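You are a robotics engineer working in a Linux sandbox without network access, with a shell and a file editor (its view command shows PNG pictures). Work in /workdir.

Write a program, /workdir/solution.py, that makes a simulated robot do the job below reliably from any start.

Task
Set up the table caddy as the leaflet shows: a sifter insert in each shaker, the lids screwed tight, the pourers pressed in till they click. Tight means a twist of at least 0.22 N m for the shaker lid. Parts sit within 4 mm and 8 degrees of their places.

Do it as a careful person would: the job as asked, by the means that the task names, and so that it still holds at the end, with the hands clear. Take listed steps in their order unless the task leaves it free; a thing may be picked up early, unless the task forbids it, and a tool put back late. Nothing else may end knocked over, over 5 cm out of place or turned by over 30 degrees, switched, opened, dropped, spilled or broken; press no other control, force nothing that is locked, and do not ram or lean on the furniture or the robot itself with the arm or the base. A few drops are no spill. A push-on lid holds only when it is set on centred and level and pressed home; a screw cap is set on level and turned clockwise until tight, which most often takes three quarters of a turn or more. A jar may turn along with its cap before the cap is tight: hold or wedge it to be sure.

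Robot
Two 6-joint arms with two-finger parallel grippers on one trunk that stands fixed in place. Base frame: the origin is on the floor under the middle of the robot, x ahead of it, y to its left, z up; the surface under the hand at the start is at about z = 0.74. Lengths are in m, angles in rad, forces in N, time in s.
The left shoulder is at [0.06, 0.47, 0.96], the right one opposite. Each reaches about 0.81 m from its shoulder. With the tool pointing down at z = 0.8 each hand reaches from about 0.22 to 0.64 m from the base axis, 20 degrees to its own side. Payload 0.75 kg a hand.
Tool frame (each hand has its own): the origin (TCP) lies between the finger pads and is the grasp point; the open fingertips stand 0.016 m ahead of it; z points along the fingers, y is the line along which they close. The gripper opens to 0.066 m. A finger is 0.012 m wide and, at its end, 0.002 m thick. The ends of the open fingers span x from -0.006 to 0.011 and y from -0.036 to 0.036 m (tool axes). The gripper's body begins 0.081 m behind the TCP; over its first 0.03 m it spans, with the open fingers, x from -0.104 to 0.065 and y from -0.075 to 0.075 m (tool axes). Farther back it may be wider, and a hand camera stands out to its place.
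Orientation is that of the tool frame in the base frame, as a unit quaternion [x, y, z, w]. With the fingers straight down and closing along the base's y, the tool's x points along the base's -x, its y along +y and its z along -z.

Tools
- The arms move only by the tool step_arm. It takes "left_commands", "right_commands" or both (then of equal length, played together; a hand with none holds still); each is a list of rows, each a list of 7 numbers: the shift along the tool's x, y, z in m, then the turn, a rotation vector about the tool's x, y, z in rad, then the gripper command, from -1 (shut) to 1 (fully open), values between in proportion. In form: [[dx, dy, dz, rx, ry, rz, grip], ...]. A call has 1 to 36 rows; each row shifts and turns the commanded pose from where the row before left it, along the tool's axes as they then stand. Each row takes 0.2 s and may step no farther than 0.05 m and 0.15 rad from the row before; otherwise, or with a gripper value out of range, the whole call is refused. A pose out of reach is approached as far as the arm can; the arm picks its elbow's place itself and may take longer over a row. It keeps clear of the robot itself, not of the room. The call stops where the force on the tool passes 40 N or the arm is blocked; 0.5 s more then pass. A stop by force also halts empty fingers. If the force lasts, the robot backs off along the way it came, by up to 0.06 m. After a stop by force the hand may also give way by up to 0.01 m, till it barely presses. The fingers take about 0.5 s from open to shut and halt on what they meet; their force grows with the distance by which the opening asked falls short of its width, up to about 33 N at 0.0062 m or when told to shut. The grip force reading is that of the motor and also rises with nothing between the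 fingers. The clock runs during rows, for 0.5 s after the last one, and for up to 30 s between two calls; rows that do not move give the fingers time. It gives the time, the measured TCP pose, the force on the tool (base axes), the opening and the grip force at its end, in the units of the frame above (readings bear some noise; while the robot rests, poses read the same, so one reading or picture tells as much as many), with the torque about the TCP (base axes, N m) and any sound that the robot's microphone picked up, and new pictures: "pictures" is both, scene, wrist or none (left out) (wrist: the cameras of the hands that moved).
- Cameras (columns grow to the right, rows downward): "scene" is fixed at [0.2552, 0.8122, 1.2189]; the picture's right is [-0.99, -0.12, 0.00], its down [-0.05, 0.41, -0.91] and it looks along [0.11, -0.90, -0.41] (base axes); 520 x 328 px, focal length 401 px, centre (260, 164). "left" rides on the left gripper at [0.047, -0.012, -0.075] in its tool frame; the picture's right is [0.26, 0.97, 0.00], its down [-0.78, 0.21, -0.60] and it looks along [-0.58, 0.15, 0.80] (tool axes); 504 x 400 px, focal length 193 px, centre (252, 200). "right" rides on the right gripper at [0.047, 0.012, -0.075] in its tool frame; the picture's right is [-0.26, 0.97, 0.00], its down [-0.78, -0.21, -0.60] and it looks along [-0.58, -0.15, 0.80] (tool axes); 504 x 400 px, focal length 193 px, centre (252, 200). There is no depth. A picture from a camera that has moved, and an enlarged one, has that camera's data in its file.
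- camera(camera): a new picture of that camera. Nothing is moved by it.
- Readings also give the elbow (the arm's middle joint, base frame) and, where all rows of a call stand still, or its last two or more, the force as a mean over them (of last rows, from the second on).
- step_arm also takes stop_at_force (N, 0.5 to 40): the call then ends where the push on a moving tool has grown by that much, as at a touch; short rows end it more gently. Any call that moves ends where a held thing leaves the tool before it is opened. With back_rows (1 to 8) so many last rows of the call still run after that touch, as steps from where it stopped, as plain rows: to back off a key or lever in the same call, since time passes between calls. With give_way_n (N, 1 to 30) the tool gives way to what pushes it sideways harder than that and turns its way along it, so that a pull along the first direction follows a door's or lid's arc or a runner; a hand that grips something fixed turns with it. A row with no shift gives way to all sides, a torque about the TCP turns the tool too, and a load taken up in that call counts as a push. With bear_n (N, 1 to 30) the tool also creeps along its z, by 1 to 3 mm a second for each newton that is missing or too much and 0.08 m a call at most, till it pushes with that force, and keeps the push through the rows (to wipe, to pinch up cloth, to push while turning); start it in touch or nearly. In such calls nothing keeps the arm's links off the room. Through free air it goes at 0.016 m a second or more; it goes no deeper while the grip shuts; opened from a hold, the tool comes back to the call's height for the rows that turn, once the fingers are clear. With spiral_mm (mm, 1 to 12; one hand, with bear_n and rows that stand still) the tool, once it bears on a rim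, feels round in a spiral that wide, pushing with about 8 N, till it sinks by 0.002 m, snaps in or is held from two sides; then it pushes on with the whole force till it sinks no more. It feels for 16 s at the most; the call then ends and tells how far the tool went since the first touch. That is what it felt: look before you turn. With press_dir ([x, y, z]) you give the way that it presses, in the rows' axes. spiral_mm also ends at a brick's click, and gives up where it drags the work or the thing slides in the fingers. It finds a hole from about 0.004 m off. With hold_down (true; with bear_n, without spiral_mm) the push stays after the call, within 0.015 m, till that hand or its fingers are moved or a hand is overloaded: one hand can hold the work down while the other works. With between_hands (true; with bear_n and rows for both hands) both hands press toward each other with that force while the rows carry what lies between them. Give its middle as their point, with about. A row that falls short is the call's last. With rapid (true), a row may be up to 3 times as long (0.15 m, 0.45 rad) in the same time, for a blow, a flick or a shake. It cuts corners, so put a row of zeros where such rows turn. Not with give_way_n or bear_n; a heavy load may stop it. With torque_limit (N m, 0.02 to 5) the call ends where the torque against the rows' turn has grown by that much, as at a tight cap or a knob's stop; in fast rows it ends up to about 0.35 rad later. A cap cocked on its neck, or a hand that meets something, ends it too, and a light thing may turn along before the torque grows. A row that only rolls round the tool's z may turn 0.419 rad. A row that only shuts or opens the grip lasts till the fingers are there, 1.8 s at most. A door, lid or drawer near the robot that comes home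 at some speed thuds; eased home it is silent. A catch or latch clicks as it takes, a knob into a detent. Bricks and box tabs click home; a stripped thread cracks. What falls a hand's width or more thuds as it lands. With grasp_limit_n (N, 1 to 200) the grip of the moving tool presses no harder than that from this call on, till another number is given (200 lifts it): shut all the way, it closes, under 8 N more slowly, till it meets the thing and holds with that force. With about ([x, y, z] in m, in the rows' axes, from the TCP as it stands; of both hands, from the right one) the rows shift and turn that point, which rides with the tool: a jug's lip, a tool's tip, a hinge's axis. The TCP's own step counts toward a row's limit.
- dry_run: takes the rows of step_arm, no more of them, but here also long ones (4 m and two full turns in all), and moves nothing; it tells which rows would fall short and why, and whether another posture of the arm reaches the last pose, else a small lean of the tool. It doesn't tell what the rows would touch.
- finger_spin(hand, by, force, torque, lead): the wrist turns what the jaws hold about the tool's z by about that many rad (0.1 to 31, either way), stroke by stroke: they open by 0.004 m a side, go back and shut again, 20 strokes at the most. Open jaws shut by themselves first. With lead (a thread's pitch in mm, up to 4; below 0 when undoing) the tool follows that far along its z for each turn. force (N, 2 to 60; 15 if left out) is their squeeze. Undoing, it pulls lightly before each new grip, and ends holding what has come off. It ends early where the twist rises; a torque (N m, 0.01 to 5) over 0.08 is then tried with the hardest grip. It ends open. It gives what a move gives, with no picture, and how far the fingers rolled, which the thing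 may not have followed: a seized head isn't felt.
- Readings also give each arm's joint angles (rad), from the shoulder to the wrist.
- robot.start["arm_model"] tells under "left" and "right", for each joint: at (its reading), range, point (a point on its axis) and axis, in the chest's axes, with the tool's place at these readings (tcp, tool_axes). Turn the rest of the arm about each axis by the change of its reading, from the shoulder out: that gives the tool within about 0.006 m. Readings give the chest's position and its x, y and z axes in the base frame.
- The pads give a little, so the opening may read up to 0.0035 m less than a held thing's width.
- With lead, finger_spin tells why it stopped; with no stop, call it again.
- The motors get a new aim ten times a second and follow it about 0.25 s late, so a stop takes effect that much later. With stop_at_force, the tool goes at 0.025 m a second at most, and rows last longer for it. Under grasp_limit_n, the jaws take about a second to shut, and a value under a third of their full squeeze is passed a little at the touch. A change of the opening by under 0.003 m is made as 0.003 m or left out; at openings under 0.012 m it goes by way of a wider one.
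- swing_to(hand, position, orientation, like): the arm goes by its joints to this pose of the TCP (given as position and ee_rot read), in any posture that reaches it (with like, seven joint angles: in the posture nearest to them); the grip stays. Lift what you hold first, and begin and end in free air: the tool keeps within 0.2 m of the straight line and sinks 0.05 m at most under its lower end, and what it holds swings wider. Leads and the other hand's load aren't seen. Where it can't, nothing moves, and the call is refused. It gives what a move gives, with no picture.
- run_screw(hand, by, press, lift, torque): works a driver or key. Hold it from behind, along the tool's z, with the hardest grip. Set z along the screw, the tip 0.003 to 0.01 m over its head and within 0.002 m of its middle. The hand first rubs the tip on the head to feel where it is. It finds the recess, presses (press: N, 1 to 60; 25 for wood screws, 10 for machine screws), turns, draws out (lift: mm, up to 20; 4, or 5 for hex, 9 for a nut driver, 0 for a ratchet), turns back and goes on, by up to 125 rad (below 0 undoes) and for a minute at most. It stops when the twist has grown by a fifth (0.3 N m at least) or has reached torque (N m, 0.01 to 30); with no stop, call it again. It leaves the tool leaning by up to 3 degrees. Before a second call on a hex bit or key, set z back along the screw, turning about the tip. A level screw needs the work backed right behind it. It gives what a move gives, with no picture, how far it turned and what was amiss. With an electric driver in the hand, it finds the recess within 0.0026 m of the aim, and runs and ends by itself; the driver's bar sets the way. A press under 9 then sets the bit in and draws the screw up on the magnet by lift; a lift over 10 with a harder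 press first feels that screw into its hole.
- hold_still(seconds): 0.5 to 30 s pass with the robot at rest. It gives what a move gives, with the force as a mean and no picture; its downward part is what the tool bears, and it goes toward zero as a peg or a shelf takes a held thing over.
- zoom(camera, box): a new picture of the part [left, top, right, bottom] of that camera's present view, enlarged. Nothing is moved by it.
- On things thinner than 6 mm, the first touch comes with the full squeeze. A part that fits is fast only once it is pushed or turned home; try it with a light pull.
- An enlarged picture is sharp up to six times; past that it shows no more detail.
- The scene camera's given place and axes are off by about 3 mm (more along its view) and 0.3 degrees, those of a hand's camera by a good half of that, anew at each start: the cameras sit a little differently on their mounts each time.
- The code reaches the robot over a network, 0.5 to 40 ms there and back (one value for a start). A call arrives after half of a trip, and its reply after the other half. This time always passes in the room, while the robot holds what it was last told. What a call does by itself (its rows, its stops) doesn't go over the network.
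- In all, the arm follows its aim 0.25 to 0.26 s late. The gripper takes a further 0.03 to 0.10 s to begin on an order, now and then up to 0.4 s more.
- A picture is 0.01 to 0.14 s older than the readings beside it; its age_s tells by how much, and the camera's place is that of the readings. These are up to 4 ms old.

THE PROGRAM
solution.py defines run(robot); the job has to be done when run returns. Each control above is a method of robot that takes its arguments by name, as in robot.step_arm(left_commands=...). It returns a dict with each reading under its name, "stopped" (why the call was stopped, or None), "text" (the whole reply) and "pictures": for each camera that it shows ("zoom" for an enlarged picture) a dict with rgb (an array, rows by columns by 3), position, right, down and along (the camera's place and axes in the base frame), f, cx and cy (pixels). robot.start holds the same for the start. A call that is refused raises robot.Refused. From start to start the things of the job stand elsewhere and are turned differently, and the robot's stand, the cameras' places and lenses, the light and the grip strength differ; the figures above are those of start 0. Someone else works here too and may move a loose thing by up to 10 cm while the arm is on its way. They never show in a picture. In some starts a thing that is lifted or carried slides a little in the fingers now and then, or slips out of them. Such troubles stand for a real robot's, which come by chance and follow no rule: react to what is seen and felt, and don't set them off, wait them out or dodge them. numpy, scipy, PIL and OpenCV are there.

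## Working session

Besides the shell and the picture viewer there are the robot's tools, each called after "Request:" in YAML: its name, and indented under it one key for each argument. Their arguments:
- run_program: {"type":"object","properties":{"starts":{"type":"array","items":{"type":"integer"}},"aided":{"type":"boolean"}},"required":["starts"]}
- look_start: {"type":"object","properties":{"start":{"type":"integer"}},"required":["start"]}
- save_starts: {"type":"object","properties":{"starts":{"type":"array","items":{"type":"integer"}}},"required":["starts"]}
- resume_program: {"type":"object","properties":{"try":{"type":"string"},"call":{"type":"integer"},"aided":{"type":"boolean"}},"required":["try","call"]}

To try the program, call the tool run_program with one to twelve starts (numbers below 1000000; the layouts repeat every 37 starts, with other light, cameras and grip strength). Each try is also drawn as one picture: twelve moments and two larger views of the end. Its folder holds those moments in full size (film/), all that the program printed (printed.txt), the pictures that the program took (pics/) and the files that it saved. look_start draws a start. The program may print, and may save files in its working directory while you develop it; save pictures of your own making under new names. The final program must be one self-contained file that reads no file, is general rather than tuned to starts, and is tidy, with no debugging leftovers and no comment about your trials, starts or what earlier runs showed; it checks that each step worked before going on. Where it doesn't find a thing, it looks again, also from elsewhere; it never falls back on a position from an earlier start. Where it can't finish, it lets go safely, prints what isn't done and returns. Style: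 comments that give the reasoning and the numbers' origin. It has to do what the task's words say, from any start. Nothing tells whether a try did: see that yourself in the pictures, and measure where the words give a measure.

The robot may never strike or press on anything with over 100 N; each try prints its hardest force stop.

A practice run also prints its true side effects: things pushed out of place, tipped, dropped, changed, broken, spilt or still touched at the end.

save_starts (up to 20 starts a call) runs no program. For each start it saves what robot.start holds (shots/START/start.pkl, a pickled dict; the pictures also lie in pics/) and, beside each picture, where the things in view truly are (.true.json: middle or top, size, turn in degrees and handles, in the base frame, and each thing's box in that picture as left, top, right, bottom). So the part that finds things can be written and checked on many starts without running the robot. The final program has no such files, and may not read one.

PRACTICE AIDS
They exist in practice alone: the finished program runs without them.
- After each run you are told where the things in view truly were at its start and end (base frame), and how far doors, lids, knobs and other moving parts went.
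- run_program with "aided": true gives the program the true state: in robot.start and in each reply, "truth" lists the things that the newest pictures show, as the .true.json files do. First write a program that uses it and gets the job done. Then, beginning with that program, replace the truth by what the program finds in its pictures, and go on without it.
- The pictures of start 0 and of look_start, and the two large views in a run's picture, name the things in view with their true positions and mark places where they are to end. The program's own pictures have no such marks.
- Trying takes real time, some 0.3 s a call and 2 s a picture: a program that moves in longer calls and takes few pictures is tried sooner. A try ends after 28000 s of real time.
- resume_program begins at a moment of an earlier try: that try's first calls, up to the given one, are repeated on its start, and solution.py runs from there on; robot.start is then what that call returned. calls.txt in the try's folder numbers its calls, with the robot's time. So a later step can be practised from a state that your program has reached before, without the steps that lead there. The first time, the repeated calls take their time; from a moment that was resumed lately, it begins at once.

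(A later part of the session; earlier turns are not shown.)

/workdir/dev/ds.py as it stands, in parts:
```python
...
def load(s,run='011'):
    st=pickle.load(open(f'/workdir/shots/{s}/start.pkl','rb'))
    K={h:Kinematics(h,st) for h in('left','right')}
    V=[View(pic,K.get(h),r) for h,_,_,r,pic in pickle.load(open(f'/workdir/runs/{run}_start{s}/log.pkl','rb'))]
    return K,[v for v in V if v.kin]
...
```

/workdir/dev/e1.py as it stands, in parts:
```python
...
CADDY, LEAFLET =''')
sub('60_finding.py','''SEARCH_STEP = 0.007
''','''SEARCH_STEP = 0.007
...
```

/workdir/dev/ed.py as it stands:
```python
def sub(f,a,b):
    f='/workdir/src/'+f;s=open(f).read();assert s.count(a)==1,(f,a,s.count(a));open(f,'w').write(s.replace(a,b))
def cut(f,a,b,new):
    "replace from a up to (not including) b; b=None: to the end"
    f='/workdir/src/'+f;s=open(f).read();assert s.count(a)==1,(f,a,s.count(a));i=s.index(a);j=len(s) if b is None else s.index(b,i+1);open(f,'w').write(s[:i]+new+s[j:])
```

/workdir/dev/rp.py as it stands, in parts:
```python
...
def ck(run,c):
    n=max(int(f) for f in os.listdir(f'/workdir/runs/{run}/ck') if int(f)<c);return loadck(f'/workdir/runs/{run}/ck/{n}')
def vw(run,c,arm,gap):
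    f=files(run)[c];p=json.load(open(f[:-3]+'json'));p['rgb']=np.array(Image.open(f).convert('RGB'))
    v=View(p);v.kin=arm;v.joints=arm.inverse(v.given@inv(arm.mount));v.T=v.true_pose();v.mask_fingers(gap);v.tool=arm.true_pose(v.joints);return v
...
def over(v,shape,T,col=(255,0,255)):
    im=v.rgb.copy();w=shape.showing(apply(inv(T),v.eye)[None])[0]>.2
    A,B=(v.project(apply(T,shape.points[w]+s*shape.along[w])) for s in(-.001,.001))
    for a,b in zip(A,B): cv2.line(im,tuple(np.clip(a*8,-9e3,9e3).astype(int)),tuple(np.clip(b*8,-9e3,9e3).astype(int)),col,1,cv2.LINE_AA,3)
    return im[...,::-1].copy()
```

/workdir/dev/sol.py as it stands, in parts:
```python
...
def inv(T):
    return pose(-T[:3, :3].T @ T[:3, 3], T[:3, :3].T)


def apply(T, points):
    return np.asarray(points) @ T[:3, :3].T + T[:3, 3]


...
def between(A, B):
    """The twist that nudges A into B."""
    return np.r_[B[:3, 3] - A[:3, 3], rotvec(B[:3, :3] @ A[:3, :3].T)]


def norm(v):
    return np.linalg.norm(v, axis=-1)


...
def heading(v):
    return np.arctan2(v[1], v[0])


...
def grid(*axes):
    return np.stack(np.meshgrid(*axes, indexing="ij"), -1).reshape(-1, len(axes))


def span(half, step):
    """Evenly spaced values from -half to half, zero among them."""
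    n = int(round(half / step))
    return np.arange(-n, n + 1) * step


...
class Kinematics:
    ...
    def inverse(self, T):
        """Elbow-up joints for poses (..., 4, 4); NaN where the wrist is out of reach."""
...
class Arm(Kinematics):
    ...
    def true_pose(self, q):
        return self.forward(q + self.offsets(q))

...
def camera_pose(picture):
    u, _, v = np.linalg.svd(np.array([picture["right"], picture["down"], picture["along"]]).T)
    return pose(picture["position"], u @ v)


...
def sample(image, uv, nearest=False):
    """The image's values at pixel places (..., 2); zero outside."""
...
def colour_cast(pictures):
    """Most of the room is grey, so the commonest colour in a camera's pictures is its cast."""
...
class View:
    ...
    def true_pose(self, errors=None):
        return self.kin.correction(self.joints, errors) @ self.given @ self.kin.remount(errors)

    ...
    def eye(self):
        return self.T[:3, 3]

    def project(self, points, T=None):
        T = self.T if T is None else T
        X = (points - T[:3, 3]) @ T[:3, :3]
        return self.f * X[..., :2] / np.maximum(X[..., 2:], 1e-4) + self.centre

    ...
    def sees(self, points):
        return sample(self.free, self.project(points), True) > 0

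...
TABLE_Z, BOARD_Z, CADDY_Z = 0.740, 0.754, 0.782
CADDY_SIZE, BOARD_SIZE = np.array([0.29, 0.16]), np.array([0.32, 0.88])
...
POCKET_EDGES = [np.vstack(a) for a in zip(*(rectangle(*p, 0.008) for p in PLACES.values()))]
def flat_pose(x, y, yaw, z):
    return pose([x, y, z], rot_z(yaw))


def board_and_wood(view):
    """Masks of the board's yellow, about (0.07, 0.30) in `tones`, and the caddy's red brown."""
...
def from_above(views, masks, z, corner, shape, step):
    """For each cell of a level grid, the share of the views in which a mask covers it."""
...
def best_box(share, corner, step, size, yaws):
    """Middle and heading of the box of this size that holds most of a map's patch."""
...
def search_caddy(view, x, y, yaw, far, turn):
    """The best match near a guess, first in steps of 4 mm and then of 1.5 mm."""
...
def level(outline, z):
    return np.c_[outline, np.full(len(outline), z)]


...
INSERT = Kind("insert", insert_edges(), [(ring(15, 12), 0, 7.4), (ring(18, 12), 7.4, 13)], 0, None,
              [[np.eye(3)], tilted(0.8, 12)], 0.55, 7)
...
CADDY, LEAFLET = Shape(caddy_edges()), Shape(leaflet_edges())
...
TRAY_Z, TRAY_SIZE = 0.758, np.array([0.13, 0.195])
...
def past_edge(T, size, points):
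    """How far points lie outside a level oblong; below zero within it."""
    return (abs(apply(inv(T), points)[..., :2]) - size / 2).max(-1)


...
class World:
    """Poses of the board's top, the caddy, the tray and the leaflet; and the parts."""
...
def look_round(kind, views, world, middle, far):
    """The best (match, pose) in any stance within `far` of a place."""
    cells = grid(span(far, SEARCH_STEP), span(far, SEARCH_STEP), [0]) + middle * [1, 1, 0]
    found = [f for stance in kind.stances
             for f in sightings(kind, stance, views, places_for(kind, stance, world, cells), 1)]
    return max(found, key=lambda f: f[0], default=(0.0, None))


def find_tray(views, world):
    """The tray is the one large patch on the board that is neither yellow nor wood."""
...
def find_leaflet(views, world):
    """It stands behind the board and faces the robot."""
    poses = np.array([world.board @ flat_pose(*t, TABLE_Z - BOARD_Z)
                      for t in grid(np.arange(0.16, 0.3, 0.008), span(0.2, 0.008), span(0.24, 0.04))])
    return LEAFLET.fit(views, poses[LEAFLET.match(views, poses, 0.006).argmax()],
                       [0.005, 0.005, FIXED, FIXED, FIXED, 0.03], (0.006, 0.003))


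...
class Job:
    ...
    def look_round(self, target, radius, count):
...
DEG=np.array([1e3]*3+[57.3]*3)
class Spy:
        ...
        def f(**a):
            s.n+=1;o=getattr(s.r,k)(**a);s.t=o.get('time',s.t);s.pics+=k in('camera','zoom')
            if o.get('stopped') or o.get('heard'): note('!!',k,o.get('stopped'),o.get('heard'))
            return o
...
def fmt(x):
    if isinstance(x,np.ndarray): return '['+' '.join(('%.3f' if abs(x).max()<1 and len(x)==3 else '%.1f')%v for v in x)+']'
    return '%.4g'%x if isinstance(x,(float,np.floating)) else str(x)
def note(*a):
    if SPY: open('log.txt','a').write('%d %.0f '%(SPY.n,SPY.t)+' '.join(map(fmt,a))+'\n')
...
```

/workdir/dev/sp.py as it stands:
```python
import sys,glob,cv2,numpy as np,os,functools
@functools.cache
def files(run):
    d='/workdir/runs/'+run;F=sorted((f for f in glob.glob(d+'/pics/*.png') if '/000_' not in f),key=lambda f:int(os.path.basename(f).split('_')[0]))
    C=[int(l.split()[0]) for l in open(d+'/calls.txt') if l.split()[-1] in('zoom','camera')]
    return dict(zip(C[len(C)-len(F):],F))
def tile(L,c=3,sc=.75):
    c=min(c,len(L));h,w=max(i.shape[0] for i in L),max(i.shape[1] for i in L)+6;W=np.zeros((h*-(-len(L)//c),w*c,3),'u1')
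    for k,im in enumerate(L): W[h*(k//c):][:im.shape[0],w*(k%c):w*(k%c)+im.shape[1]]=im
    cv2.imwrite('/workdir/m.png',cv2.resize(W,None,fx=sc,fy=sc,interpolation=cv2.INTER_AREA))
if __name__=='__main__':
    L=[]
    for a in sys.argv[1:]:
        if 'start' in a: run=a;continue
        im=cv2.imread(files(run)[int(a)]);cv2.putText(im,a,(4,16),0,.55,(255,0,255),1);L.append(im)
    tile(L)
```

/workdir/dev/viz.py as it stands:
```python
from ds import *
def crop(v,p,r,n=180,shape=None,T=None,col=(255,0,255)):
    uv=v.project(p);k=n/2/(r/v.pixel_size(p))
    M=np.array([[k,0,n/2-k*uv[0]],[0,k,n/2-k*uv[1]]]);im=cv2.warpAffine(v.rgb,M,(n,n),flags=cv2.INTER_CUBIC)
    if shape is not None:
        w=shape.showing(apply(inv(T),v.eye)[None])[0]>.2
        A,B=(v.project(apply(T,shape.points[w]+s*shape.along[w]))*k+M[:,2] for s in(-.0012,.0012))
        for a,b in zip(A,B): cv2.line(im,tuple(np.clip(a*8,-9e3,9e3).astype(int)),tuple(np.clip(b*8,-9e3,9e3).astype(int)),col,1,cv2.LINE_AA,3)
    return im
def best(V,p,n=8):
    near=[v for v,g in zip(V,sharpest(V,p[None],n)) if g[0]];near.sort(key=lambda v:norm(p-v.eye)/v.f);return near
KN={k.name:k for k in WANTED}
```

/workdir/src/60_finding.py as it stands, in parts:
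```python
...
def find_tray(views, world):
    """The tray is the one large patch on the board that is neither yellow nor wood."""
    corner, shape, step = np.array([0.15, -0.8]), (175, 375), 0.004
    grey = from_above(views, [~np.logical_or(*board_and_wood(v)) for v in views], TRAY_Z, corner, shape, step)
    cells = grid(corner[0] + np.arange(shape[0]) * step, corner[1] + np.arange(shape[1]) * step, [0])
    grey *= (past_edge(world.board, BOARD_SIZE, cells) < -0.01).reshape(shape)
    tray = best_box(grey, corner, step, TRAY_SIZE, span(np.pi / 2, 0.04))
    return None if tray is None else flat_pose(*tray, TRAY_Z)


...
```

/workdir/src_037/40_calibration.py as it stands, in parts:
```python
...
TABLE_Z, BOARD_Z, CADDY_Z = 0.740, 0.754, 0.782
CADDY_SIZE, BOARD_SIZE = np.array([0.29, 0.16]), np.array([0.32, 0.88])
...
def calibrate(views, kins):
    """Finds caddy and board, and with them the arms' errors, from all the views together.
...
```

```bash
cd /workdir; cd runs; for s in 123 124 125 126 127 128 129 130 131 132 133 134; do echo "== $s"; grep -h 'TROUBLE\|found\|faint\|REFOUND' 040_start$s/log.txt | cut -c1-100 | awk '{k=$3$4$5$6$7$8; if(k!=p)print; p=k}' | head -12; done
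```

```text
== 123
164 110 found 20 []
438 494 TROUBLE the insert needs another grasp
657 763 TROUBLE the lid does not go in
1248 1732 TROUBLE the caddy has moved
1261 1752 TROUBLE the chilli oil has moved
1281 1774 REFOUND chilli oil [0.661 -0.542 0.762] [0.006 -0.087 -0.052] 8.17e-06
1452 1920 found 20 []
== 124
164 106 found 20 []
199 164 TROUBLE the oregano has moved
219 183 REFOUND oregano [0.600 0.264 0.793] [0.024 0.093 -0.002] 1
1151 1483 TROUBLE stopped in row 1 (left hand): the held thing left the tool; the commanded pose is 
1347 1646 faint pourer 0.6833 [0.429 -0.384 0.788]
1356 1666 faint pourer 0.6815 [0.415 -0.231 0.787]
1366 1685 found 19 ['pourer']
1531 1821 faint pourer 0.8234 [0.423 -0.367 0.792]
1540 1841 faint pourer 0.7221 [0.418 -0.214 0.790]
1550 1860 found 19 ['pourer']
== 125
164 109 faint insert 0.9121 [0.613 0.239 0.757]
176 152 faint insert 0.7157 [0.465 -0.470 0.766]
189 178 faint insert 0.6006 [0.771 -0.212 0.747]
199 199 found 19 ['insert']
641 701 faint insert 0.9946 [0.614 0.236 0.754]
651 726 faint insert 0.8584 [0.466 -0.471 0.759]
664 752 faint insert 0.6169 [0.749 -0.081 0.750]
674 767 found 19 ['insert']
1062 1355 TROUBLE the card does not go in
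1102 1392 TROUBLE the fingers missed the card
1178 1474 TROUBLE the card needs another grasp
1209 1502 TROUBLE the fingers missed the card
== 126
164 105 faint olive oil 0.7627 [0.700 -0.337 0.764]
175 148 found 19 ['olive oil']
329 331 TROUBLE the salt does not go in
516 557 TROUBLE the insert does not go in
1106 1444 TROUBLE the vinegar does not go in
1291 1597 faint olive oil 0.9776 [0.678 -0.408 0.764]
1301 1627 found 19 ['olive oil']
== 127
164 109 found 20 []
966 1289 TROUBLE the olive oil does not go in
979 1301 TROUBLE the olive oil has moved
1170 1466 faint olive oil 0.6078 [0.478 -0.130 0.818]
1180 1486 found 19 ['olive oil']
1349 1629 faint olive oil 0.6129 [0.376 -0.173 0.815]
1360 1666 faint olive oil 0.5877 [0.380 -0.176 0.778]
1371 1692 found 19 ['olive oil']
== 128
164 104 faint insert 0.902 [0.620 0.369 0.754]
176 148 faint insert 0.8925 [0.624 0.369 0.754]
188 168 faint insert 0.5909 [0.463 -0.378 0.762]
200 189 found 19 ['insert']
389 429 TROUBLE the fingers missed the insert
623 632 found 20 []
1035 1223 TROUBLE the card does not go in
1112 1305 TROUBLE stopped in row 5 (right hand): the held thing left the tool; the commanded pose is
1119 1312 TROUBLE stopped in row 3 (right hand): the force on the tool passed its limit at 40 N (the
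1130 1322 TROUBLE stopped in row 1 (right hand): the force on the tool passed its limit at 40 N (the
1136 1327 TROUBLE stopped in row 3 (right hand): the force on the tool passed its limit at 40 N (the
1140 1331 TROUBLE stopped in row 1 (right hand): the force on the tool passed its limit at 40 N (the
== 129
164 107 faint insert 0.9587 [0.273 0.158 0.755]
174 142 faint insert 0.7972 [0.459 -0.472 0.764]
186 167 faint insert 0.7402 [0.774 0.007 0.749]
196 180 found 19 ['insert']
620 630 faint insert 0.9117 [0.273 0.159 0.756]
630 648 faint insert 0.8333 [0.362 -0.319 0.763]
642 668 faint insert 0.772 [0.460 -0.476 0.759]
654 687 found 19 ['insert']
== 130
164 110 faint insert 0.9625 [0.295 0.418 0.762]
175 146 found 20 []
976 1267 TROUBLE the pourer does not go in
1089 1397 TROUBLE the fingers missed the pourer
== 131
164 104 found 20 []
835 1144 TROUBLE the toothpicks needs another grasp
999 1384 TROUBLE the vinegar needs another grasp
1174 1524 found 20 []
1177 1536 TROUBLE the vinegar has moved
1198 1564 REFOUND vinegar [0.660 -0.570 0.763] [0.000 -0.000 -0.001] -3.044e-07
1208 1577 TROUBLE the fingers missed the vinegar
1215 1589 TROUBLE the vinegar has moved
1236 1617 REFOUND vinegar [0.673 -0.591 0.765] [0.013 -0.021 0.002] 2.023e-07
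== 132
164 109 faint insert 0.9788 [0.393 0.333 0.753]
174 160 faint salt 0.9693 [0.262 0.167 0.794]
183 174 faint insert 0.9447 [0.358 -0.356 0.764]
195 194 faint insert 0.8633 [0.456 -0.355 0.764]
207 219 faint toothpicks 0.8617 [0.280 -0.104 0.784]
218 250 faint toothpicks 0.8595 [0.280 -0.100 0.785]
229 279 found 7 ['chilli flakes', 'oregano', 'cheese', 'salt', 'lid', 'insert', 'toothpicks']
399 420 faint salt 0.836 [0.260 0.170 0.793]
409 454 faint lid 0.8184 [0.241 0.243 0.763]
418 473 faint lid 0.7606 [0.248 0.324 0.766]
427 488 faint lid 0.7572 [0.226 -0.016 0.751]
438 509 faint chilli flakes 0.7492 [0.501 0.332 0.793]
== 133
164 108 found 20 []
1089 1399 TROUBLE the pourer needs another grasp
== 134
164 109 faint insert 0.9112 [0.318 0.288 0.755]
175 150 faint insert 0.9111 [0.321 0.287 0.756]
185 168 faint insert 0.7555 [0.417 -0.218 0.759]
196 190 faint insert 0.5426 [0.672 -0.143 0.756]
207 209 found 19 ['insert']
683 740 faint insert 0.8736 [0.322 0.288 0.755]
693 759 faint insert 0.5465 [0.512 -0.308 0.766]
705 783 found 19 ['insert']
```

```bash
cd /workdir/dev; export OMP_NUM_THREADS=1 OPENBLAS_NUM_THREADS=1; cat ../src/40_calibration.py; python3 - <<'E'
from rp import *
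j=ck('040_start132',240);W=j.world
print(fmt(W.board[:3,3]),heading(W.board[:,0]),fmt(W.caddy[:3,3]),heading(W.caddy[:,0]),fmt(W.tray[:3,3]))
for a in j.arms: print(np.round(a.errors,3),a.cast)
j=ck('040_start130',240);W=j.world
print(fmt(W.board[:3,3]),heading(W.board[:,0]),fmt(W.caddy[:3,3]),heading(W.caddy[:,0]),fmt(W.tray[:3,3]))
for a in j.arms: print(np.round(a.errors,3),a.cast)
E
python3 sp.py 040_start132 $(python3 -c "
import sp
print(*list(sp.files('040_start132'))[0:96:3][::3][:9])")
```

```text
# ---------------------------------------------------------------- caddy, board and calibration
# Heights of the table and of the yellow board on it, and the caddy's measures. The caddy's
# frame lies in the middle of its top: x runs along the rows, y from the labels to the back.
TABLE_Z, BOARD_Z, CADDY_Z = 0.740, 0.754, 0.782
CADDY_SIZE, BOARD_SIZE = np.array([0.29, 0.16]), np.array([0.32, 0.88])
# Each place as the leaflet shows it: x, y, length and width of the opening.
PLACES = {
    "chilli flakes": (-0.105, -0.042, 0.0465, 0.0465), "oregano": (-0.035, -0.042, 0.0465, 0.0465),
    "cheese": (0.035, -0.042, 0.0465, 0.0465), "salt": (0.105, -0.042, 0.0465, 0.0465),
    "olive oil": (-0.105, 0.030, 0.0465, 0.0465), "chilli oil": (-0.035, 0.030, 0.0465, 0.0465),
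    "vinegar": (0.035, 0.030, 0.0465, 0.0465), "toothpicks": (0.105, 0.020, 0.031, 0.031),
    "card": (0.105, 0.0645, 0.0575, 0.0035),
}
BRIGHTER = np.array([0.0, 0.0, 1.0])
LESS_YELLOW = np.array([-0.5, -1.0, 0.0])


def rectangle(x, y, length, width, step):
    """Points round a level rectangle, with their outward normals."""
    points, normals = [], []
    for k in range(4):
        n, t = compass(k * np.pi / 2), compass((k + 1) * np.pi / 2)
        half, side = (length / 2, width) if k % 2 == 0 else (width / 2, length)
        for s in span(max(side / 2 - step * 0.7, 0), step):
            points.append([x, y, 0] + n * half + t * s)
            normals.append(n)
    return np.array(points), np.array(normals)


POCKET_EDGES = [np.vstack(a) for a in zip(*(rectangle(*p, 0.008) for p in PLACES.values()))]


def flat_pose(x, y, yaw, z):
    return pose([x, y, z], rot_z(yaw))


def board_and_wood(view):
    """Masks of the board's yellow, about (0.07, 0.30) in `tones`, and the caddy's red brown."""
    c = tones(cv2.GaussianBlur(view.rgb, (0, 0), 0.8)) - view.kin.cast
    red, warm = c[..., 0], c[..., 1]
    board = (warm > 0.17) & (red < 0.45 * warm) & (red > -0.1 * warm)
    wood = (warm > 0.08) & (red > 0.6 * warm) & (red < 3 * warm) & (red > 0.14)
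    return board, wood


def from_above(views, masks, z, corner, shape, step):
    """For each cell of a level grid, the share of the views in which a mask covers it."""
    cells = grid(corner[0] + np.arange(shape[0]) * step, corner[1] + np.arange(shape[1]) * step, [z])
    hits, seen = np.zeros(len(cells)), np.zeros(len(cells))
    for view, mask in zip(views, masks):
        uv = view.project(cells)
        weight = sample(view.free, uv, True) / norm(cells - view.eye) ** 2
        hits += weight * sample(mask.astype(np.uint8), uv, True)
        seen += weight
    return (hits / (seen + 1)).reshape(shape).astype(np.float32)


def best_box(share, corner, step, size, yaws):
    """Middle and heading of the box of this size that holds most of a map's patch."""
    best = (-np.inf,)
    n = int(norm(size) / step) | 1
    cells = grid(span(n // 2, 1), span(n // 2, 1), [0]) * step
    for yaw in yaws:
        box = (abs(cells @ rot_z(yaw))[:, :2] < size / 2).all(1).reshape(n, n).astype(np.float32)
        fit = cv2.filter2D(share - 0.4, -1, box, borderType=cv2.BORDER_CONSTANT)
        i, j = np.unravel_index(fit.argmax(), fit.shape)
        best = max(best, (fit[i, j] / box.sum(), corner[0] + i * step, corner[1] + j * step, yaw))
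    return np.array(best[1:]) if best[0] > 0.05 else None


def pocket_match(view, caddies):
    """How well the pockets' rims, dark inside, show at each of these caddy poses."""
    points, normals = POCKET_EDGES
    sides = [view.project(np.einsum("kij,nj->kni", caddies[:, :3, :3], points + s * normals)
                          + caddies[:, None, :3, 3]) for s in (0.002, -0.002)]
    grey = np.log(cv2.GaussianBlur(view.rgb[..., 0], (0, 0), 0.7).astype(np.float32) + 12)
    step = np.clip(sample(grey, sides[0]) - sample(grey, sides[1]), -0.2, 0.2)
    return (step * sample(view.free, sides[0], True) * sample(view.free, sides[1], True)).sum(1)


def search_caddy(view, x, y, yaw, far, turn):
    """The best match near a guess, first in steps of 4 mm and then of 1.5 mm."""
    for shifts, turns in ((span(far, 0.004), span(turn, 0.04)), (span(0.003, 0.0015), span(0.03, 0.015))):
        tries = grid(x + shifts, y + shifts, yaw + turns)
        scores = pocket_match(view, np.array([flat_pose(*t, CADDY_Z) for t in tries]))
        x, y, yaw = tries[scores.argmax()]
    return scores.max(), flat_pose(x, y, yaw, CADDY_Z)


def board_edges(view, board):
    """The board's outline as this view has it: its foot where the side shows, else its top."""
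    points, normals = rectangle(0, 0, *BOARD_SIZE, 0.015)
    side_shows = ((apply(inv(board), view.eye) - points) * normals).sum(1) > 0
    return points - np.outer(side_shows, UP) * (BOARD_Z - TABLE_Z), normals


def calibrate(views, kins):
    """Finds caddy and board, and with them the arms' errors, from all the views together.

    Returns the poses of the caddy and of the board's top, or None."""
    for kin in kins:
        kin.cast = colour_cast([v.rgb for v in views if v.kin is kin])
    corner, shape, step = np.array([0.15, -0.8]), (175, 375), 0.004
    boards, woods = zip(*(board_and_wood(v) for v in views))
    wood = from_above(views, woods, CADDY_Z, corner, shape, step)
    rough = best_box(wood, corner, step, CADDY_SIZE, span(np.pi / 2, 0.04))
    yellow = from_above(views, boards, BOARD_Z, corner, shape, step)
    board = best_box(np.maximum(yellow, wood / 2), corner, step, BOARD_SIZE, span(0.15, 0.015))
    if rough is None or board is None:
        return None

    # Uncalibrated cameras disagree by up to 4 cm, so each view finds the pockets by itself.
    # The slot and the small pocket tell the caddy's two ends apart.
    good = [v for v in views if v.sees(apply(flat_pose(*rough[:3], CADDY_Z), POCKET_EDGES[0])).mean() > 0.6
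            and norm(v.eye[:2] - rough[:2]) < 0.35]
    matches = [[search_caddy(v, *rough[:2], rough[2] + flip, 0.04, 0.12) for v in good] for flip in (0, np.pi)]
    flip = int(np.argmax([sum(score for score, _ in m) for m in matches]))
    found = {v: T for v, (score, T) in zip(good, matches[flip]) if score > 8}
    if any(sum(v.kin is k for v in found) < 2 for k in kins):
        return None

    n = len(Kinematics.SIGMA)
    first = np.r_[np.zeros(2 * n), rough[:2], rough[2] + flip * np.pi, board]
    sigma = np.r_[Kinematics.SIGMA, Kinematics.SIGMA, 0.03, 0.03, 0.1, 0.03, 0.03, 0.1]

    def unpack(x):
        x = first + x
        return ({k: x[i * n:][:n] for i, k in enumerate(kins)},
                flat_pose(*x[-6:-3], CADDY_Z), flat_pose(*x[-3:], BOARD_Z))

    def residual(x):
        errors, caddy, board = unpack(x)
        cameras = {v: v.true_pose(errors[v.kin]) for v in views}
        return np.concatenate([
            ((v.project(apply(caddy if pockets else board, p), cameras[v]) - uv) * normal).sum(1)
            for v, pockets, p, uv, normal in edges])

    x = np.zeros(len(sigma))
    for k, (pocket_reach, board_reach) in enumerate([(3, 0), (4, 14), (3, 6), (2, 3), (2, 2)]):
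        edges = []
        errors, caddy, board = unpack(x)
        for v in views:
            if k > 0 or v in found:
                T = caddy if k > 0 else found[v]
                p, out = POCKET_EDGES[0], POCKET_EDGES[1] @ T[:3, :3].T
                uv, normal, strength = v.snap(apply(T, p), out, np.cross(UP, out), pocket_reach, towards=BRIGHTER)
                ok = (strength > 0.05) & (norm(apply(T, p) - v.eye) < 0.45)
                edges.append((v, True, p[ok], uv[ok], normal[ok]))
            if board_reach:
                p, out = board_edges(v, board)
                out = out @ board[:3, :3].T
                uv, normal, strength = v.snap(apply(board, p), out, np.cross(UP, out), board_reach, towards=LESS_YELLOW)
                ok = (strength > 0.1) & (norm(apply(board, p) - v.eye) < 0.55)
                edges.append((v, False, p[ok], uv[ok], normal[ok]))
        for scale in ([20, 3, 1] if k == 0 else [pocket_reach / 2.5]):
            x, r, _ = robust_fit(residual, sigma, scale, x)
        errors, caddy, board = unpack(x)
        for kin in kins:
            kin.errors = errors[kin]
        for v in views:
            v.T = v.true_pose()
    return (caddy, board) if np.median(abs(r)) < 0.7 else None
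[0.424 -0.024 0.754] 0.034983320362340864 [0.450 -0.000 0.782] -1.5195443865586387 [0.406 -0.284 0.758]
[ 0.007 -0.013  0.014  0.048  0.093 -0.083 -0.019  0.    -0.005  0.001 -0.006  0.    -0.005 -0.004] [-0.011  0.019  0.   ]
[ 0.055  0.003 -0.001 -0.013  0.006 -0.006 -0.003 -0.006 -0.001  0.001 -0.006 -0.002 -0.002 -0.001] [0.052 0.057 0.   ]
[0.447 -0.015 0.754] 0.01214488447444605 [0.476 -0.013 0.782] -1.5661741768460467 [0.422 -0.296 0.758]
[ 0.018 -0.003  0.001 -0.017  0.019  0.039  0.004 -0.02  -0.001  0.002  0.003 -0.     0.002  0.002] [-0.106 -0.002  0.   ]
[-0.01  -0.003 -0.005  0.06  -0.022 -0.027 -0.001  0.005 -0.002  0.001 -0.004 -0.002  0.003  0.002] [0.059 0.085 0.   ]
```

View /workdir/m.png

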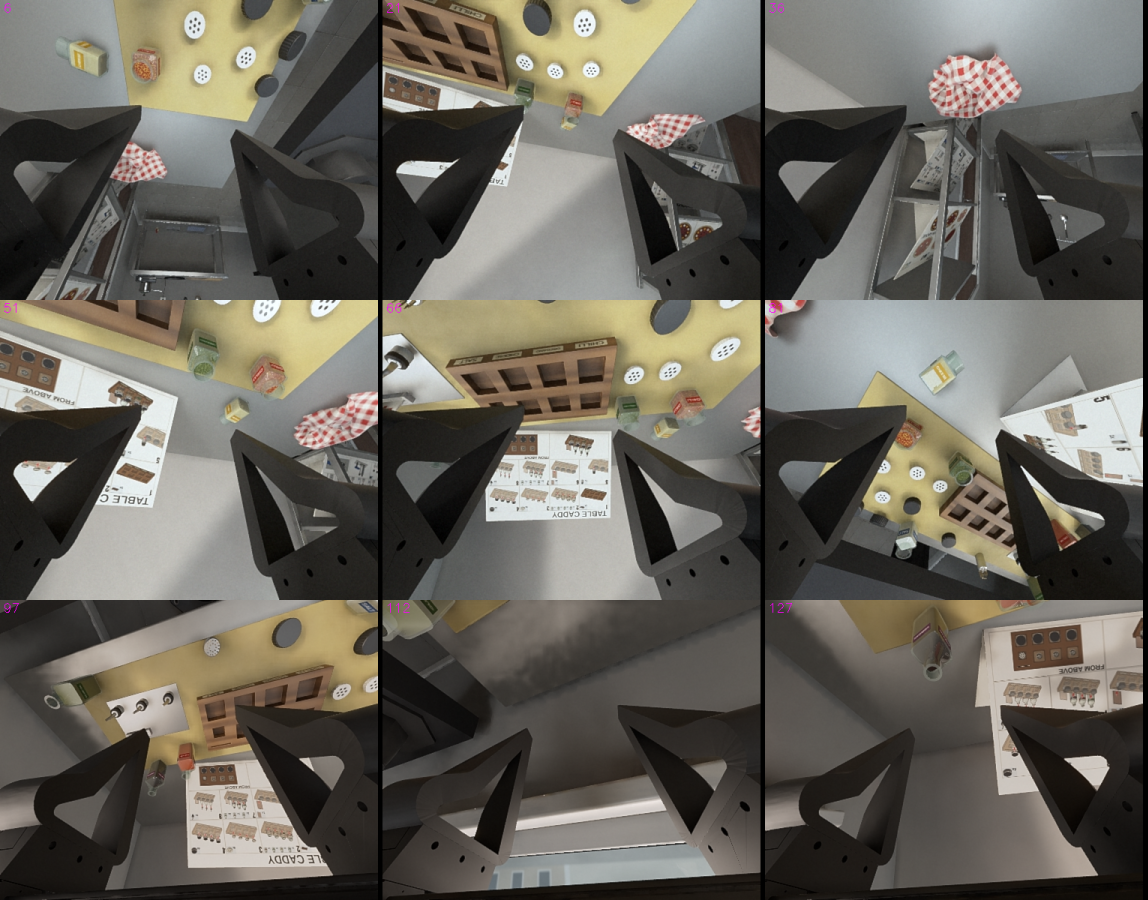

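```bash
cd /workdir/dev; export OMP_NUM_THREADS=1 OPENBLAS_NUM_THREADS=1; cat ../src/20_kinematics.py | sed -n 1,80p | grep -n 'SIGMA\|def \|#' ; cat ds.py | head -40; ls ../runs/040_start132/pics | head -8
cat > sv.py <<'E'
from rp import *
import glob
def survey(run,fresh=True):
    job=ck(run,260);F=files(run);C=[c for c in F if c<=164];V=[]
    for a in job.arms:
        if fresh: a.errors=np.zeros_like(a.errors)
    for i,c in enumerate(C): V.append(vw(run,c,job.arms[i>=48],.066))
    return job,V
RUNS=sorted(os.path.basename(d) for d in glob.glob('/workdir/runs/039_*')+glob.glob('/workdir/runs/04*_start*') if os.path.exists(d+'/ck'))
E
cat > t26.py <<'E'
from sv import *
job,V=survey(sys.argv[1]);views=V[::3];kins=job.arms
for kin in kins: kin.cast = colour_cast([v.rgb for v in views if v.kin is kin])
corner, shape, step = np.array([0.15, -0.8]), (175, 375), 0.004
boards, woods = zip(*(board_and_wood(v) for v in views))
wood = from_above(views, woods, CADDY_Z, corner, shape, step)
rough = best_box(wood, corner, step, CADDY_SIZE, span(np.pi / 2, 0.04));print(rough)
good = [v for v in views if v.sees(apply(flat_pose(*rough[:3], CADDY_Z), POCKET_EDGES[0])).mean() > 0.6 and norm(v.eye[:2] - rough[:2]) < 0.35]
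L=[]
for v in good:
    m=[search_caddy(v, *rough[:2], rough[2] + flip, 0.04, 0.12) for flip in (0,np.pi)]
    print(v.kin.name,views.index(v),*['%.1f %s %.2f'%(s,fmt(T[:3,3]),heading(T[:,0])) for s,T in m]);L.append(over(v,CADDY,max(m,key=lambda f:f[0])[1]))
tile(L[:12],4,.6)
E
python3 t26.py 040_start132
```

```text
1:# ---------------------------------------------------------------- the arms' kinematics
2:# Link lengths as robot.start["arm_model"] gives them. The upper arm has a 0.06 m dog-leg.
6:# Joint ranges with a margin; the elbow also stays 0.2 rad short of a straight arm.
17:    # How large each error may be: six offsets, two sags, the camera's shift and turn.
18:    SIGMA = np.array([0.02, 0.012, 0.012, 0.05, 0.03, 0.04, 0.01, 0.01] + [0.002] * 3 + [0.003] * 3)
20:    def __init__(self, name, start):
22:        self.side = -1 if name == "left" else 1  # the left arm is the right one mirrored
24:        self.errors = np.zeros(len(self.SIGMA))
25:        self.cast = np.zeros(3, np.float32)  # its camera's colour cast
30:    def read_pose(self, reply):
34:    def read_joints(self, reply):
38:    def links(self, q):
47:    def forward(self, q):
50:    def inverse(self, T):
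68:    def offsets(self, q, errors=None):
70:        upper, fore = np.sin(q[1] + DOG_LEG), np.sin(q[1] + q[2])  # the links' lever arms
73:    def correction(self, q, errors=None):
77:    def remount(self, errors=None):
import pickle,json,sys
sys.path.insert(0,'/workdir');import build;build.build('dev/sol.py')
from sol import *
from PIL import Image
np.set_printoptions(precision=3,suppress=True,linewidth=200)
STARTS=[1,2,4,6,7,8,9,11,27,28,31,35]
def load(s,run='011'):
    st=pickle.load(open(f'/workdir/shots/{s}/start.pkl','rb'))
    K={h:Kinematics(h,st) for h in('left','right')}
    V=[View(pic,K.get(h),r) for h,_,_,r,pic in pickle.load(open(f'/workdir/runs/{run}_start{s}/log.pkl','rb'))]
    return K,[v for v in V if v.kin]
def truth(s): return json.load(open(f'/workdir/shots/{s}/pics/000_scene.true.json'))['things']
def mont(ims,cols=4,sc=1,f='/workdir/m.png'):
    ims=[cv2.resize(i,None,fx=sc,fy=sc,interpolation=cv2.INTER_AREA if sc<1 else cv2.INTER_CUBIC) for i in ims]
    h=max(i.shape[0] for i in ims);w=max(i.shape[1] for i in ims);W=np.zeros((h*-(-len(ims)//cols),w*min(cols,len(ims)),3),'u1')
    for k,i in enumerate(ims): W[h*(k//cols):][:i.shape[0],w*(k%cols):w*(k%cols)+i.shape[1]]=i if i.ndim==3 else i[...,None]
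    Image.fromarray(W).save(f)
def loadc(s):
    K,V=load(s);e,c,b=pickle.load(open(f'/workdir/dev/cal{s}.pkl','rb'))
    for h in K:K[h].errors=e[h];K[h].cast=colour_cast([v.rgb for v in V if v.kin is K[h]])
    V=[v for v in V if v.kin]
    for v in V:v.T=v.true_pose()
    return K,V,c,b
import glob
STARTS2=[37,40,45,46,51,57,61,62,64,65,71,73]
def load2(s,run='034'):
    d=f'/workdir/runs/{run}_start{s}';st,L=pickle.load(open(d+'/log.pkl','rb'));F=[f for f in sorted(glob.glob(d+'/pics/*.png')) if '/000_' not in f];assert len(F)==len(L)
    K={h:Kinematics(h,st) for h in('left','right')}
    return K,[View({**p,'rgb':np.array(Image.open(f).convert('RGB'))},K[h],r) for f,(h,p,r) in zip(F,L)]
def loadc2(s):
    K,V=load2(s);e,c,b=pickle.load(open(f'/workdir/dev/cal{s}.pkl','rb'))
    for h in K:K[h].errors=e[h];K[h].cast=colour_cast([v.rgb for v in V[::3] if v.kin is K[h]])
    for v in V:v.T=v.true_pose()
    return K,V,c,b
000_left.json
000_left.png
000_right.json
000_right.png
000_scene.json
000_scene.png
007_left.json
007_left.png
[ 0.47  -0.024 -1.52 ]
left 10 9.2 [0.474 -0.016 0.782] -1.60 9.0 [0.462 -0.018 0.782] 1.50
left 11 11.7 [0.480 0.012 0.782] -1.53 11.2 [0.474 -0.020 0.782] 1.62
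left 12 21.3 [0.443 -0.046 0.782] -1.57 20.4 [0.431 -0.047 0.782] 1.58
left 13 10.3 [0.470 0.004 0.782] -1.56 11.4 [0.458 -0.028 0.782] 1.60
left 14 11.0 [0.458 -0.064 0.782] -1.60 12.0 [0.442 -0.064 0.782] 1.50
right 17 23.9 [0.475 -0.019 0.782] -1.59 19.4 [0.464 -0.018 0.782] 1.54
right 18 17.3 [0.474 -0.018 0.782] -1.59 12.4 [0.460 -0.018 0.782] 1.57
right 26 27.9 [0.479 -0.010 0.782] -1.57 22.2 [0.466 -0.010 0.782] 1.57
right 27 31.5 [0.474 -0.013 0.782] -1.59 25.6 [0.462 -0.014 0.782] 1.56
right 28 27.9 [0.471 -0.018 0.782] -1.60 24.2 [0.459 -0.016 0.782] 1.57
right 29 33.0 [0.472 -0.015 0.782] -1.59 26.7 [0.460 -0.015 0.782] 1.56
right 30 30.1 [0.472 -0.016 0.782] -1.59 23.6 [0.460 -0.016 0.782] 1.56
```

View /workdir/m.png

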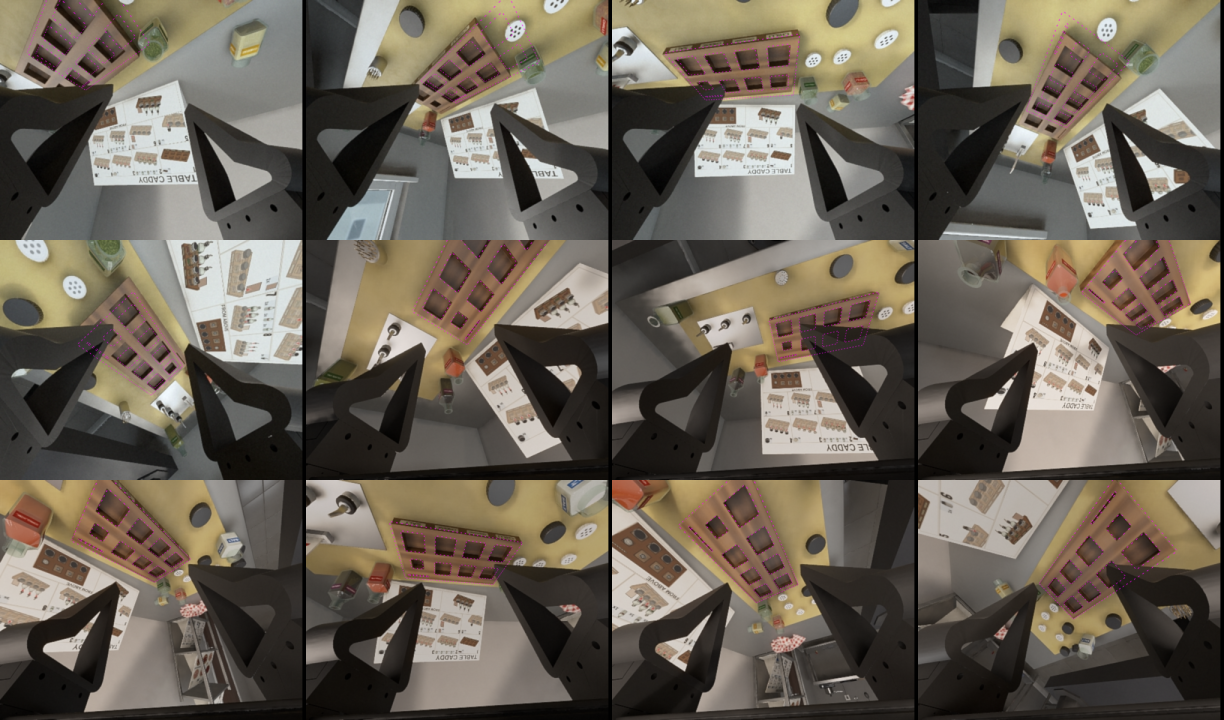

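```bash
cd /workdir/dev; export OMP_NUM_THREADS=1 OPENBLAS_NUM_THREADS=1
python3 - <<'E'
from ed import *
cut('40_calibration.py','def from_above','def best_box','''def from_above(views, masks, z, step=0.004):
    """For each cell of a level grid from TABLE_CORNER on, the share of the views in which a mask covers it."""
    xs, ys = np.arange(0, 0.7, step), np.arange(0, 1.5, step)
    cells = np.float32(grid(TABLE_CORNER[0] + xs, TABLE_CORNER[1] + ys, [z]))
    hits, seen = np.zeros(len(cells)), np.zeros(len(cells))
    for view, mask in zip(views, masks):
        uv = view.project(cells)
        weight = sample(view.free, uv, True) / norm(cells - view.eye) ** 2
        hits += weight * sample(mask.view(np.uint8), uv, True)
        seen += weight
    return (hits / (seen + 1)).reshape(len(xs), len(ys)).astype(np.float32)


def focus(views, boards, woods, kins):
    """Uncalibrated cameras disagree by 5 cm and more. Trying one joint's offset after another
    brings them roughly into line: till all lay the board and the caddy on the same spots."""
    def blur():
        for v in views:
            v.T = v.true_pose()
        shares = from_above(views, both, BOARD_Z, 0.02), from_above(views, woods, CADDY_Z, 0.02)
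        return (sum(1 - (s ** 2).sum() / (s.sum() + 1) for s in shares)
                + 0.001 * sum(norm(k.errors / k.SIGMA) ** 2 for k in kins))

    both = [board | wood for board, wood in zip(boards, woods)]
    best = blur()
    for size, kin, joint, way in itertools.product((1, 0.5, 0.3), kins, (3, 4, 5, 0), (1, -1)):
        step = np.eye(len(kin.SIGMA))[joint] * kin.SIGMA * size * way
        while True:
            kin.errors = kin.errors + step
            now = blur()
            if now >= best:
                break
            best = now
        kin.errors = kin.errors - step
    blur()


''')
sub('40_calibration.py','def best_box(share, corner, step, size, yaws):','def best_box(share, size, yaws, step=0.004):')
sub('40_calibration.py','corner[0] + i * step, corner[1] + j * step, yaw))','*(TABLE_CORNER + (i * step, j * step)), yaw))')
sub('40_calibration.py','''BRIGHTER =''','''TABLE_CORNER = np.array([0.15, -0.8])
BRIGHTER =''')
cut('40_calibration.py','    corner, shape, step = np.array([0.15','    if rough is None','''    boards, woods = zip(*(board_and_wood(v) for v in views))
    focus(views, boards, woods, kins)
    note("focus", *(k.errors[:6] * 1e3 for k in kins))  #D
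    wood = from_above(views, woods, CADDY_Z)
    rough = best_box(wood, CADDY_SIZE, span(np.pi / 2, 0.04))
    board = best_box(np.maximum(from_above(views, boards, BOARD_Z), wood / 2), BOARD_SIZE, span(0.15, 0.015))
''')
sub('40_calibration.py','''    # Uncalibrated cameras disagree by up to 4 cm, so each view finds the pockets by itself.
''','''    # The cameras still disagree by a centimetre or two, so each view finds the pockets by itself.
''')
sub('40_calibration.py','rough[2] + flip, 0.04, 0.12)','rough[2] + flip, 0.028, 0.12)')
sub('40_calibration.py','    x = np.zeros(len(sigma))\n','    x = np.r_[kins[0].errors, kins[1].errors, np.zeros(6)]\n')
cut('60_finding.py','    corner, shape, step = np.array([0.15','    return None if tray','''    grey = from_above(views, [~np.logical_or(*board_and_wood(v)) for v in views], TRAY_Z)
    cells = level(TABLE_CORNER + 0.004 * np.argwhere(grey >= 0), 0)
    grey *= (past_edge(world.board, BOARD_SIZE, cells) < -0.01).reshape(grey.shape)
    tray = best_box(grey, TRAY_SIZE, span(np.pi / 2, 0.04))
''')
E
cat > t27.py <<'E'
from sv import *
import time
for run in (sys.argv[1:] or RUNS):
    job,V=survey(run,False);old=[a.errors for a in job.arms];K=job.arms
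    for a in K: a.errors=0*a.errors
    for v in V: v.T=v.true_pose()
    N=[];sol.note=lambda *a:N.append(a);t=time.time();r=calibrate(V[::3],K)
    print(run[-3:],'%.0fs'%(time.time()-t),r is not None and fmt(between(job.world.first_caddy,r[0])*DEG),*[fmt((N[0][1+i]-K[i].errors[:6]*1e3)[3:]) for i in(0,1)],*[int(abs(K[i].errors-old[i]).max()*1e3) for i in(0,1)],*[fmt(k.errors[3:6]*1e3) for k in K],flush=True)
    if r is not None: pickle.dump(([k.errors for k in K],*r),open(f'cal_{run}.pkl','wb'))
E
python3 t27.py
```

```text
111 6s [-0.1 -0.0 0.0 0.0 0.0 0.0] [-14.0 1.1 18.1] [-3.1 3.6 12.4] 0 0 [29.0 -31.1 -18.1] [3.1 -18.6 -20.4]
112 5s [0.0 0.1 0.0 0.0 0.0 0.0] [-5.1 1.3 -19.5] [7.2 -26.9 -33.5] 2 0 [-44.9 -1.3 -40.5] [-32.2 11.9 -6.5]
113 6s [-0.1 -0.0 0.0 0.0 0.0 0.0] [-23.5 1.5 5.1] [15.8 16.6 5.3] 1 0 [48.5 -31.5 -5.1] [-15.8 -55.6 14.7]
114 6s [0.1 0.1 0.0 0.0 0.0 0.0] [-0.9 5.2 -8.6] [27.0 33.3 6.4] 0 0 [0.9 -35.2 8.6] [-52.0 -18.3 33.6]
115 6s [-0.1 0.1 0.0 0.0 0.0 0.0] [-10.0 -4.8 12.5] [10.9 10.2 -1.9] 0 0 [60.0 -10.2 15.5] [-10.9 -10.2 -46.1]
116 6s [0.0 0.1 0.0 0.0 0.0 0.0] [26.3 -9.7 -13.3] [-14.5 -6.5 18.2] 0 0 [-26.3 24.7 25.3] [-10.5 30.5 -38.2]
117 6s [-0.0 -0.1 0.0 0.0 0.0 -0.0] [27.6 2.8 -21.1] [1.1 -18.4 7.6] 0 0 [22.4 -32.8 -26.9] [-1.1 18.4 -47.6]
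118 6s [0.0 0.0 0.0 0.0 0.0 -0.0] [12.2 -15.2 -4.8] [17.8 -5.2 -14.1] 0 0 [-62.2 30.2 24.8] [-17.8 5.2 14.1]
119 7s [0.1 0.0 0.0 0.0 0.0 -0.0] [-6.9 -1.8 7.6] [4.0 -22.3 -5.7] 0 0 [-43.1 16.8 -35.6] [-4.0 22.3 -54.3]
120 6s [0.0 -0.0 0.0 0.0 0.0 -0.0] [12.7 3.3 1.4] [-8.6 -31.4 -3.0] 0 0 [22.3 -27.3 38.6] [8.6 22.4 -49.0]
121 6s [0.1 0.0 0.0 0.0 0.0 0.0] [-32.8 11.5 28.2] [13.2 3.7 -0.7] 1 0 [32.8 -11.5 11.8] [-13.2 -18.7 -19.3]
122 6s [0.0 0.0 0.0 0.0 0.0 0.0] [-12.4 -7.6 -2.5] [9.0 4.3 11.4] 0 0 [27.4 -7.4 14.5] [56.0 -13.3 28.6]
123 5s [0.0 0.0 0.0 0.0 0.0 0.0] [1.2 -3.1 -2.5] [4.8 11.0 2.9] 0 0 [-11.2 3.1 -9.5] [-4.8 -26.0 -22.9]
124 5s [0.0 0.1 0.0 0.0 0.0 0.0] [-6.6 8.3 2.7] [19.4 0.6 -22.4] 1 0 [-18.4 21.7 57.3] [-19.4 -15.6 70.4]
125 5s [0.0 -0.1 0.0 0.0 0.0 -0.0] [34.1 -28.5 -34.2] [-14.6 -6.2 7.7] 1 0 [-99.1 -1.5 -25.8] [64.6 -23.8 -47.7]
126 4s [0.1 -0.1 0.0 0.0 0.0 -0.0] [2.2 -6.5 46.1] [0.1 -7.6 -3.4] 0 0 [-2.2 -8.5 13.9] [-50.1 37.6 31.4]
127 4s [-0.0 -0.1 0.0 0.0 0.0 -0.0] [-14.6 -1.3 -11.3] [8.3 10.8 -4.2] 0 0 [-35.4 -28.7 -0.7] [-33.3 4.2 24.2]
128 4s [-0.0 -0.0 0.0 0.0 0.0 -0.0] [-10.0 8.7 -1.1] [-15.4 16.7 29.8] 0 1 [-40.0 -38.7 73.1] [15.4 -7.7 -21.8]
129 5s [0.1 0.1 0.0 0.0 0.0 0.0] [-13.3 1.1 -10.0] [-5.6 -25.0 -1.4] 0 0 [38.3 7.9 10.0] [45.6 25.0 -30.6]
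130 4s [-0.0 0.1 0.0 0.0 0.0 0.0] [17.4 -3.8 -19.5] [-10.3 -17.1 3.0] 0 0 [-17.4 18.8 39.5] [60.3 -21.9 -27.0]
131 4s [0.0 0.0 0.0 0.0 0.0 -0.0] [-14.8 -2.3 -7.2] [-1.9 -2.9 11.2] 0 0 [-10.2 2.3 7.2] [1.9 17.9 -71.2]
132 4s [18.8 -14.3 0.0 0.0 0.0 -2.3] [-2.6 -0.9 32.7] [13.4 -8.0 -14.4] 69 38 [117.6 69.9 -92.7] [-13.4 8.0 -5.6]
133 4s [-0.1 -0.1 0.0 0.0 0.0 -0.0] [-8.3 -7.3 -4.6] [19.0 1.8 -10.9] 0 1 [8.3 -22.7 -23.4] [31.0 -31.8 58.9]
134 5s [-0.0 -0.1 0.0 0.0 0.0 -0.0] [30.5 -19.3 -22.4] [2.8 16.3 2.0] 1 1 [-80.5 34.3 -17.6] [22.2 -7.3 66.0]
```

```bash
cd /workdir/dev; export OMP_NUM_THREADS=1 OPENBLAS_NUM_THREADS=1
python3 - <<'E'
from ed import *
sub('40_calibration.py','''    return (caddy, board) if np.median(abs(r)) < 0.7 else None
''','''    left = np.concatenate([np.full(len(p), v.kin is kins[0]) for v, _, p, _, _ in edges])
    return (caddy, board) if max(np.median(abs(r[left])), np.median(abs(r[~left]))) < 0.7 else None  # pixels
''')
E
cat >> sv.py <<'E'
def calibrated(run):
    job,V=survey(run,False);f=f'/workdir/dev/cal_{run}.pkl'
    if os.path.exists(f):
        e,c,b=pickle.load(open(f,'rb'))
        for a,x in zip(job.arms,e): a.errors=x
        for v in V: v.T=v.true_pose()
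    else: c,b=job.world.first_caddy,job.world.board
    W=World(b,c);W.tray=find_tray(V[::3],W);W.leaflet=find_leaflet(V[::3],W)
    return job,V,W
def later(run,job,a,b):
    out=[]
    for c,f in files(run).items():
        if a<c<=b:
            p=json.load(open(f[:-3]+'json'));arm=job.arms[int(p.get('of',p.get('camera',''))=='right')] if 0 else None
            vs=[vw(run,c,k,.066) for k in job.arms if np.isfinite(k.inverse(camera_pose(p)@inv(k.mount))).all()]
            name=p.get('camera')
            out.append(next((v for v in vs if v.kin.name==name),vs[0]))
    return out
E
cat ../runs/040_start125/pics/$(ls ../runs/040_start125/pics | grep json | sed -n 105p); echo; ls ../runs/040_start125/pics | grep json | sed -n 100,106p
cat > t28.py <<'E'
from sv import *
L=[]
for run,p in(('040_start125',(.613,.237)),('040_start128',(.62,.37)),('040_start129',(.274,.158)),('040_start134',(.32,.287)),('039_start115',(.275,.289))):
    job,V,W=calibrated(run);p=np.r_[p,.754]
    m,T=look_round(INSERT,V,W,p,.014);print(run,m,fmt(apply(T,INSERT.middle)),np.degrees(np.arccos(T[2,2])))
    L+=[crop(v,apply(T,INSERT.middle),.032,150,INSERT.shape,T)[...,::-1] for v in best(V,apply(T,INSERT.middle))[:8]]
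    L+=[L[-1]*0]*(-len(L)%8)
tile(L,8,1)
E
python3 t28.py
```

```text
{"position": [0.4702, -0.4201, 1.0515], "right": [0.9295, -0.3552, 0.0991], "down": [-0.2642, -0.4539, 0.851], "along": [-0.2573, -0.8171, -0.5158], "f": 193.2, "cx": 252.0, "cy": 200.0, "age_s": 0.05}
1236_zoom.json
1239_zoom.json
1243_zoom.json
1246_zoom.json
1249_zoom.json
124_right.json
1252_zoom.json
040_start125 0.4911879490493517 [0.612 0.239 0.758] 48.986201031585885
040_start128 0.4274503414610607 [0.620 0.369 0.754] 46.2037159993825
040_start129 0.5186637810906674 [0.273 0.158 0.755] 48.69251311919944
040_start134 0.41856888853645136 [0.321 0.287 0.756] 44.248579539813676
039_start115 0.5386827263533802 [0.279 0.290 0.755] 42.62474369503458
```

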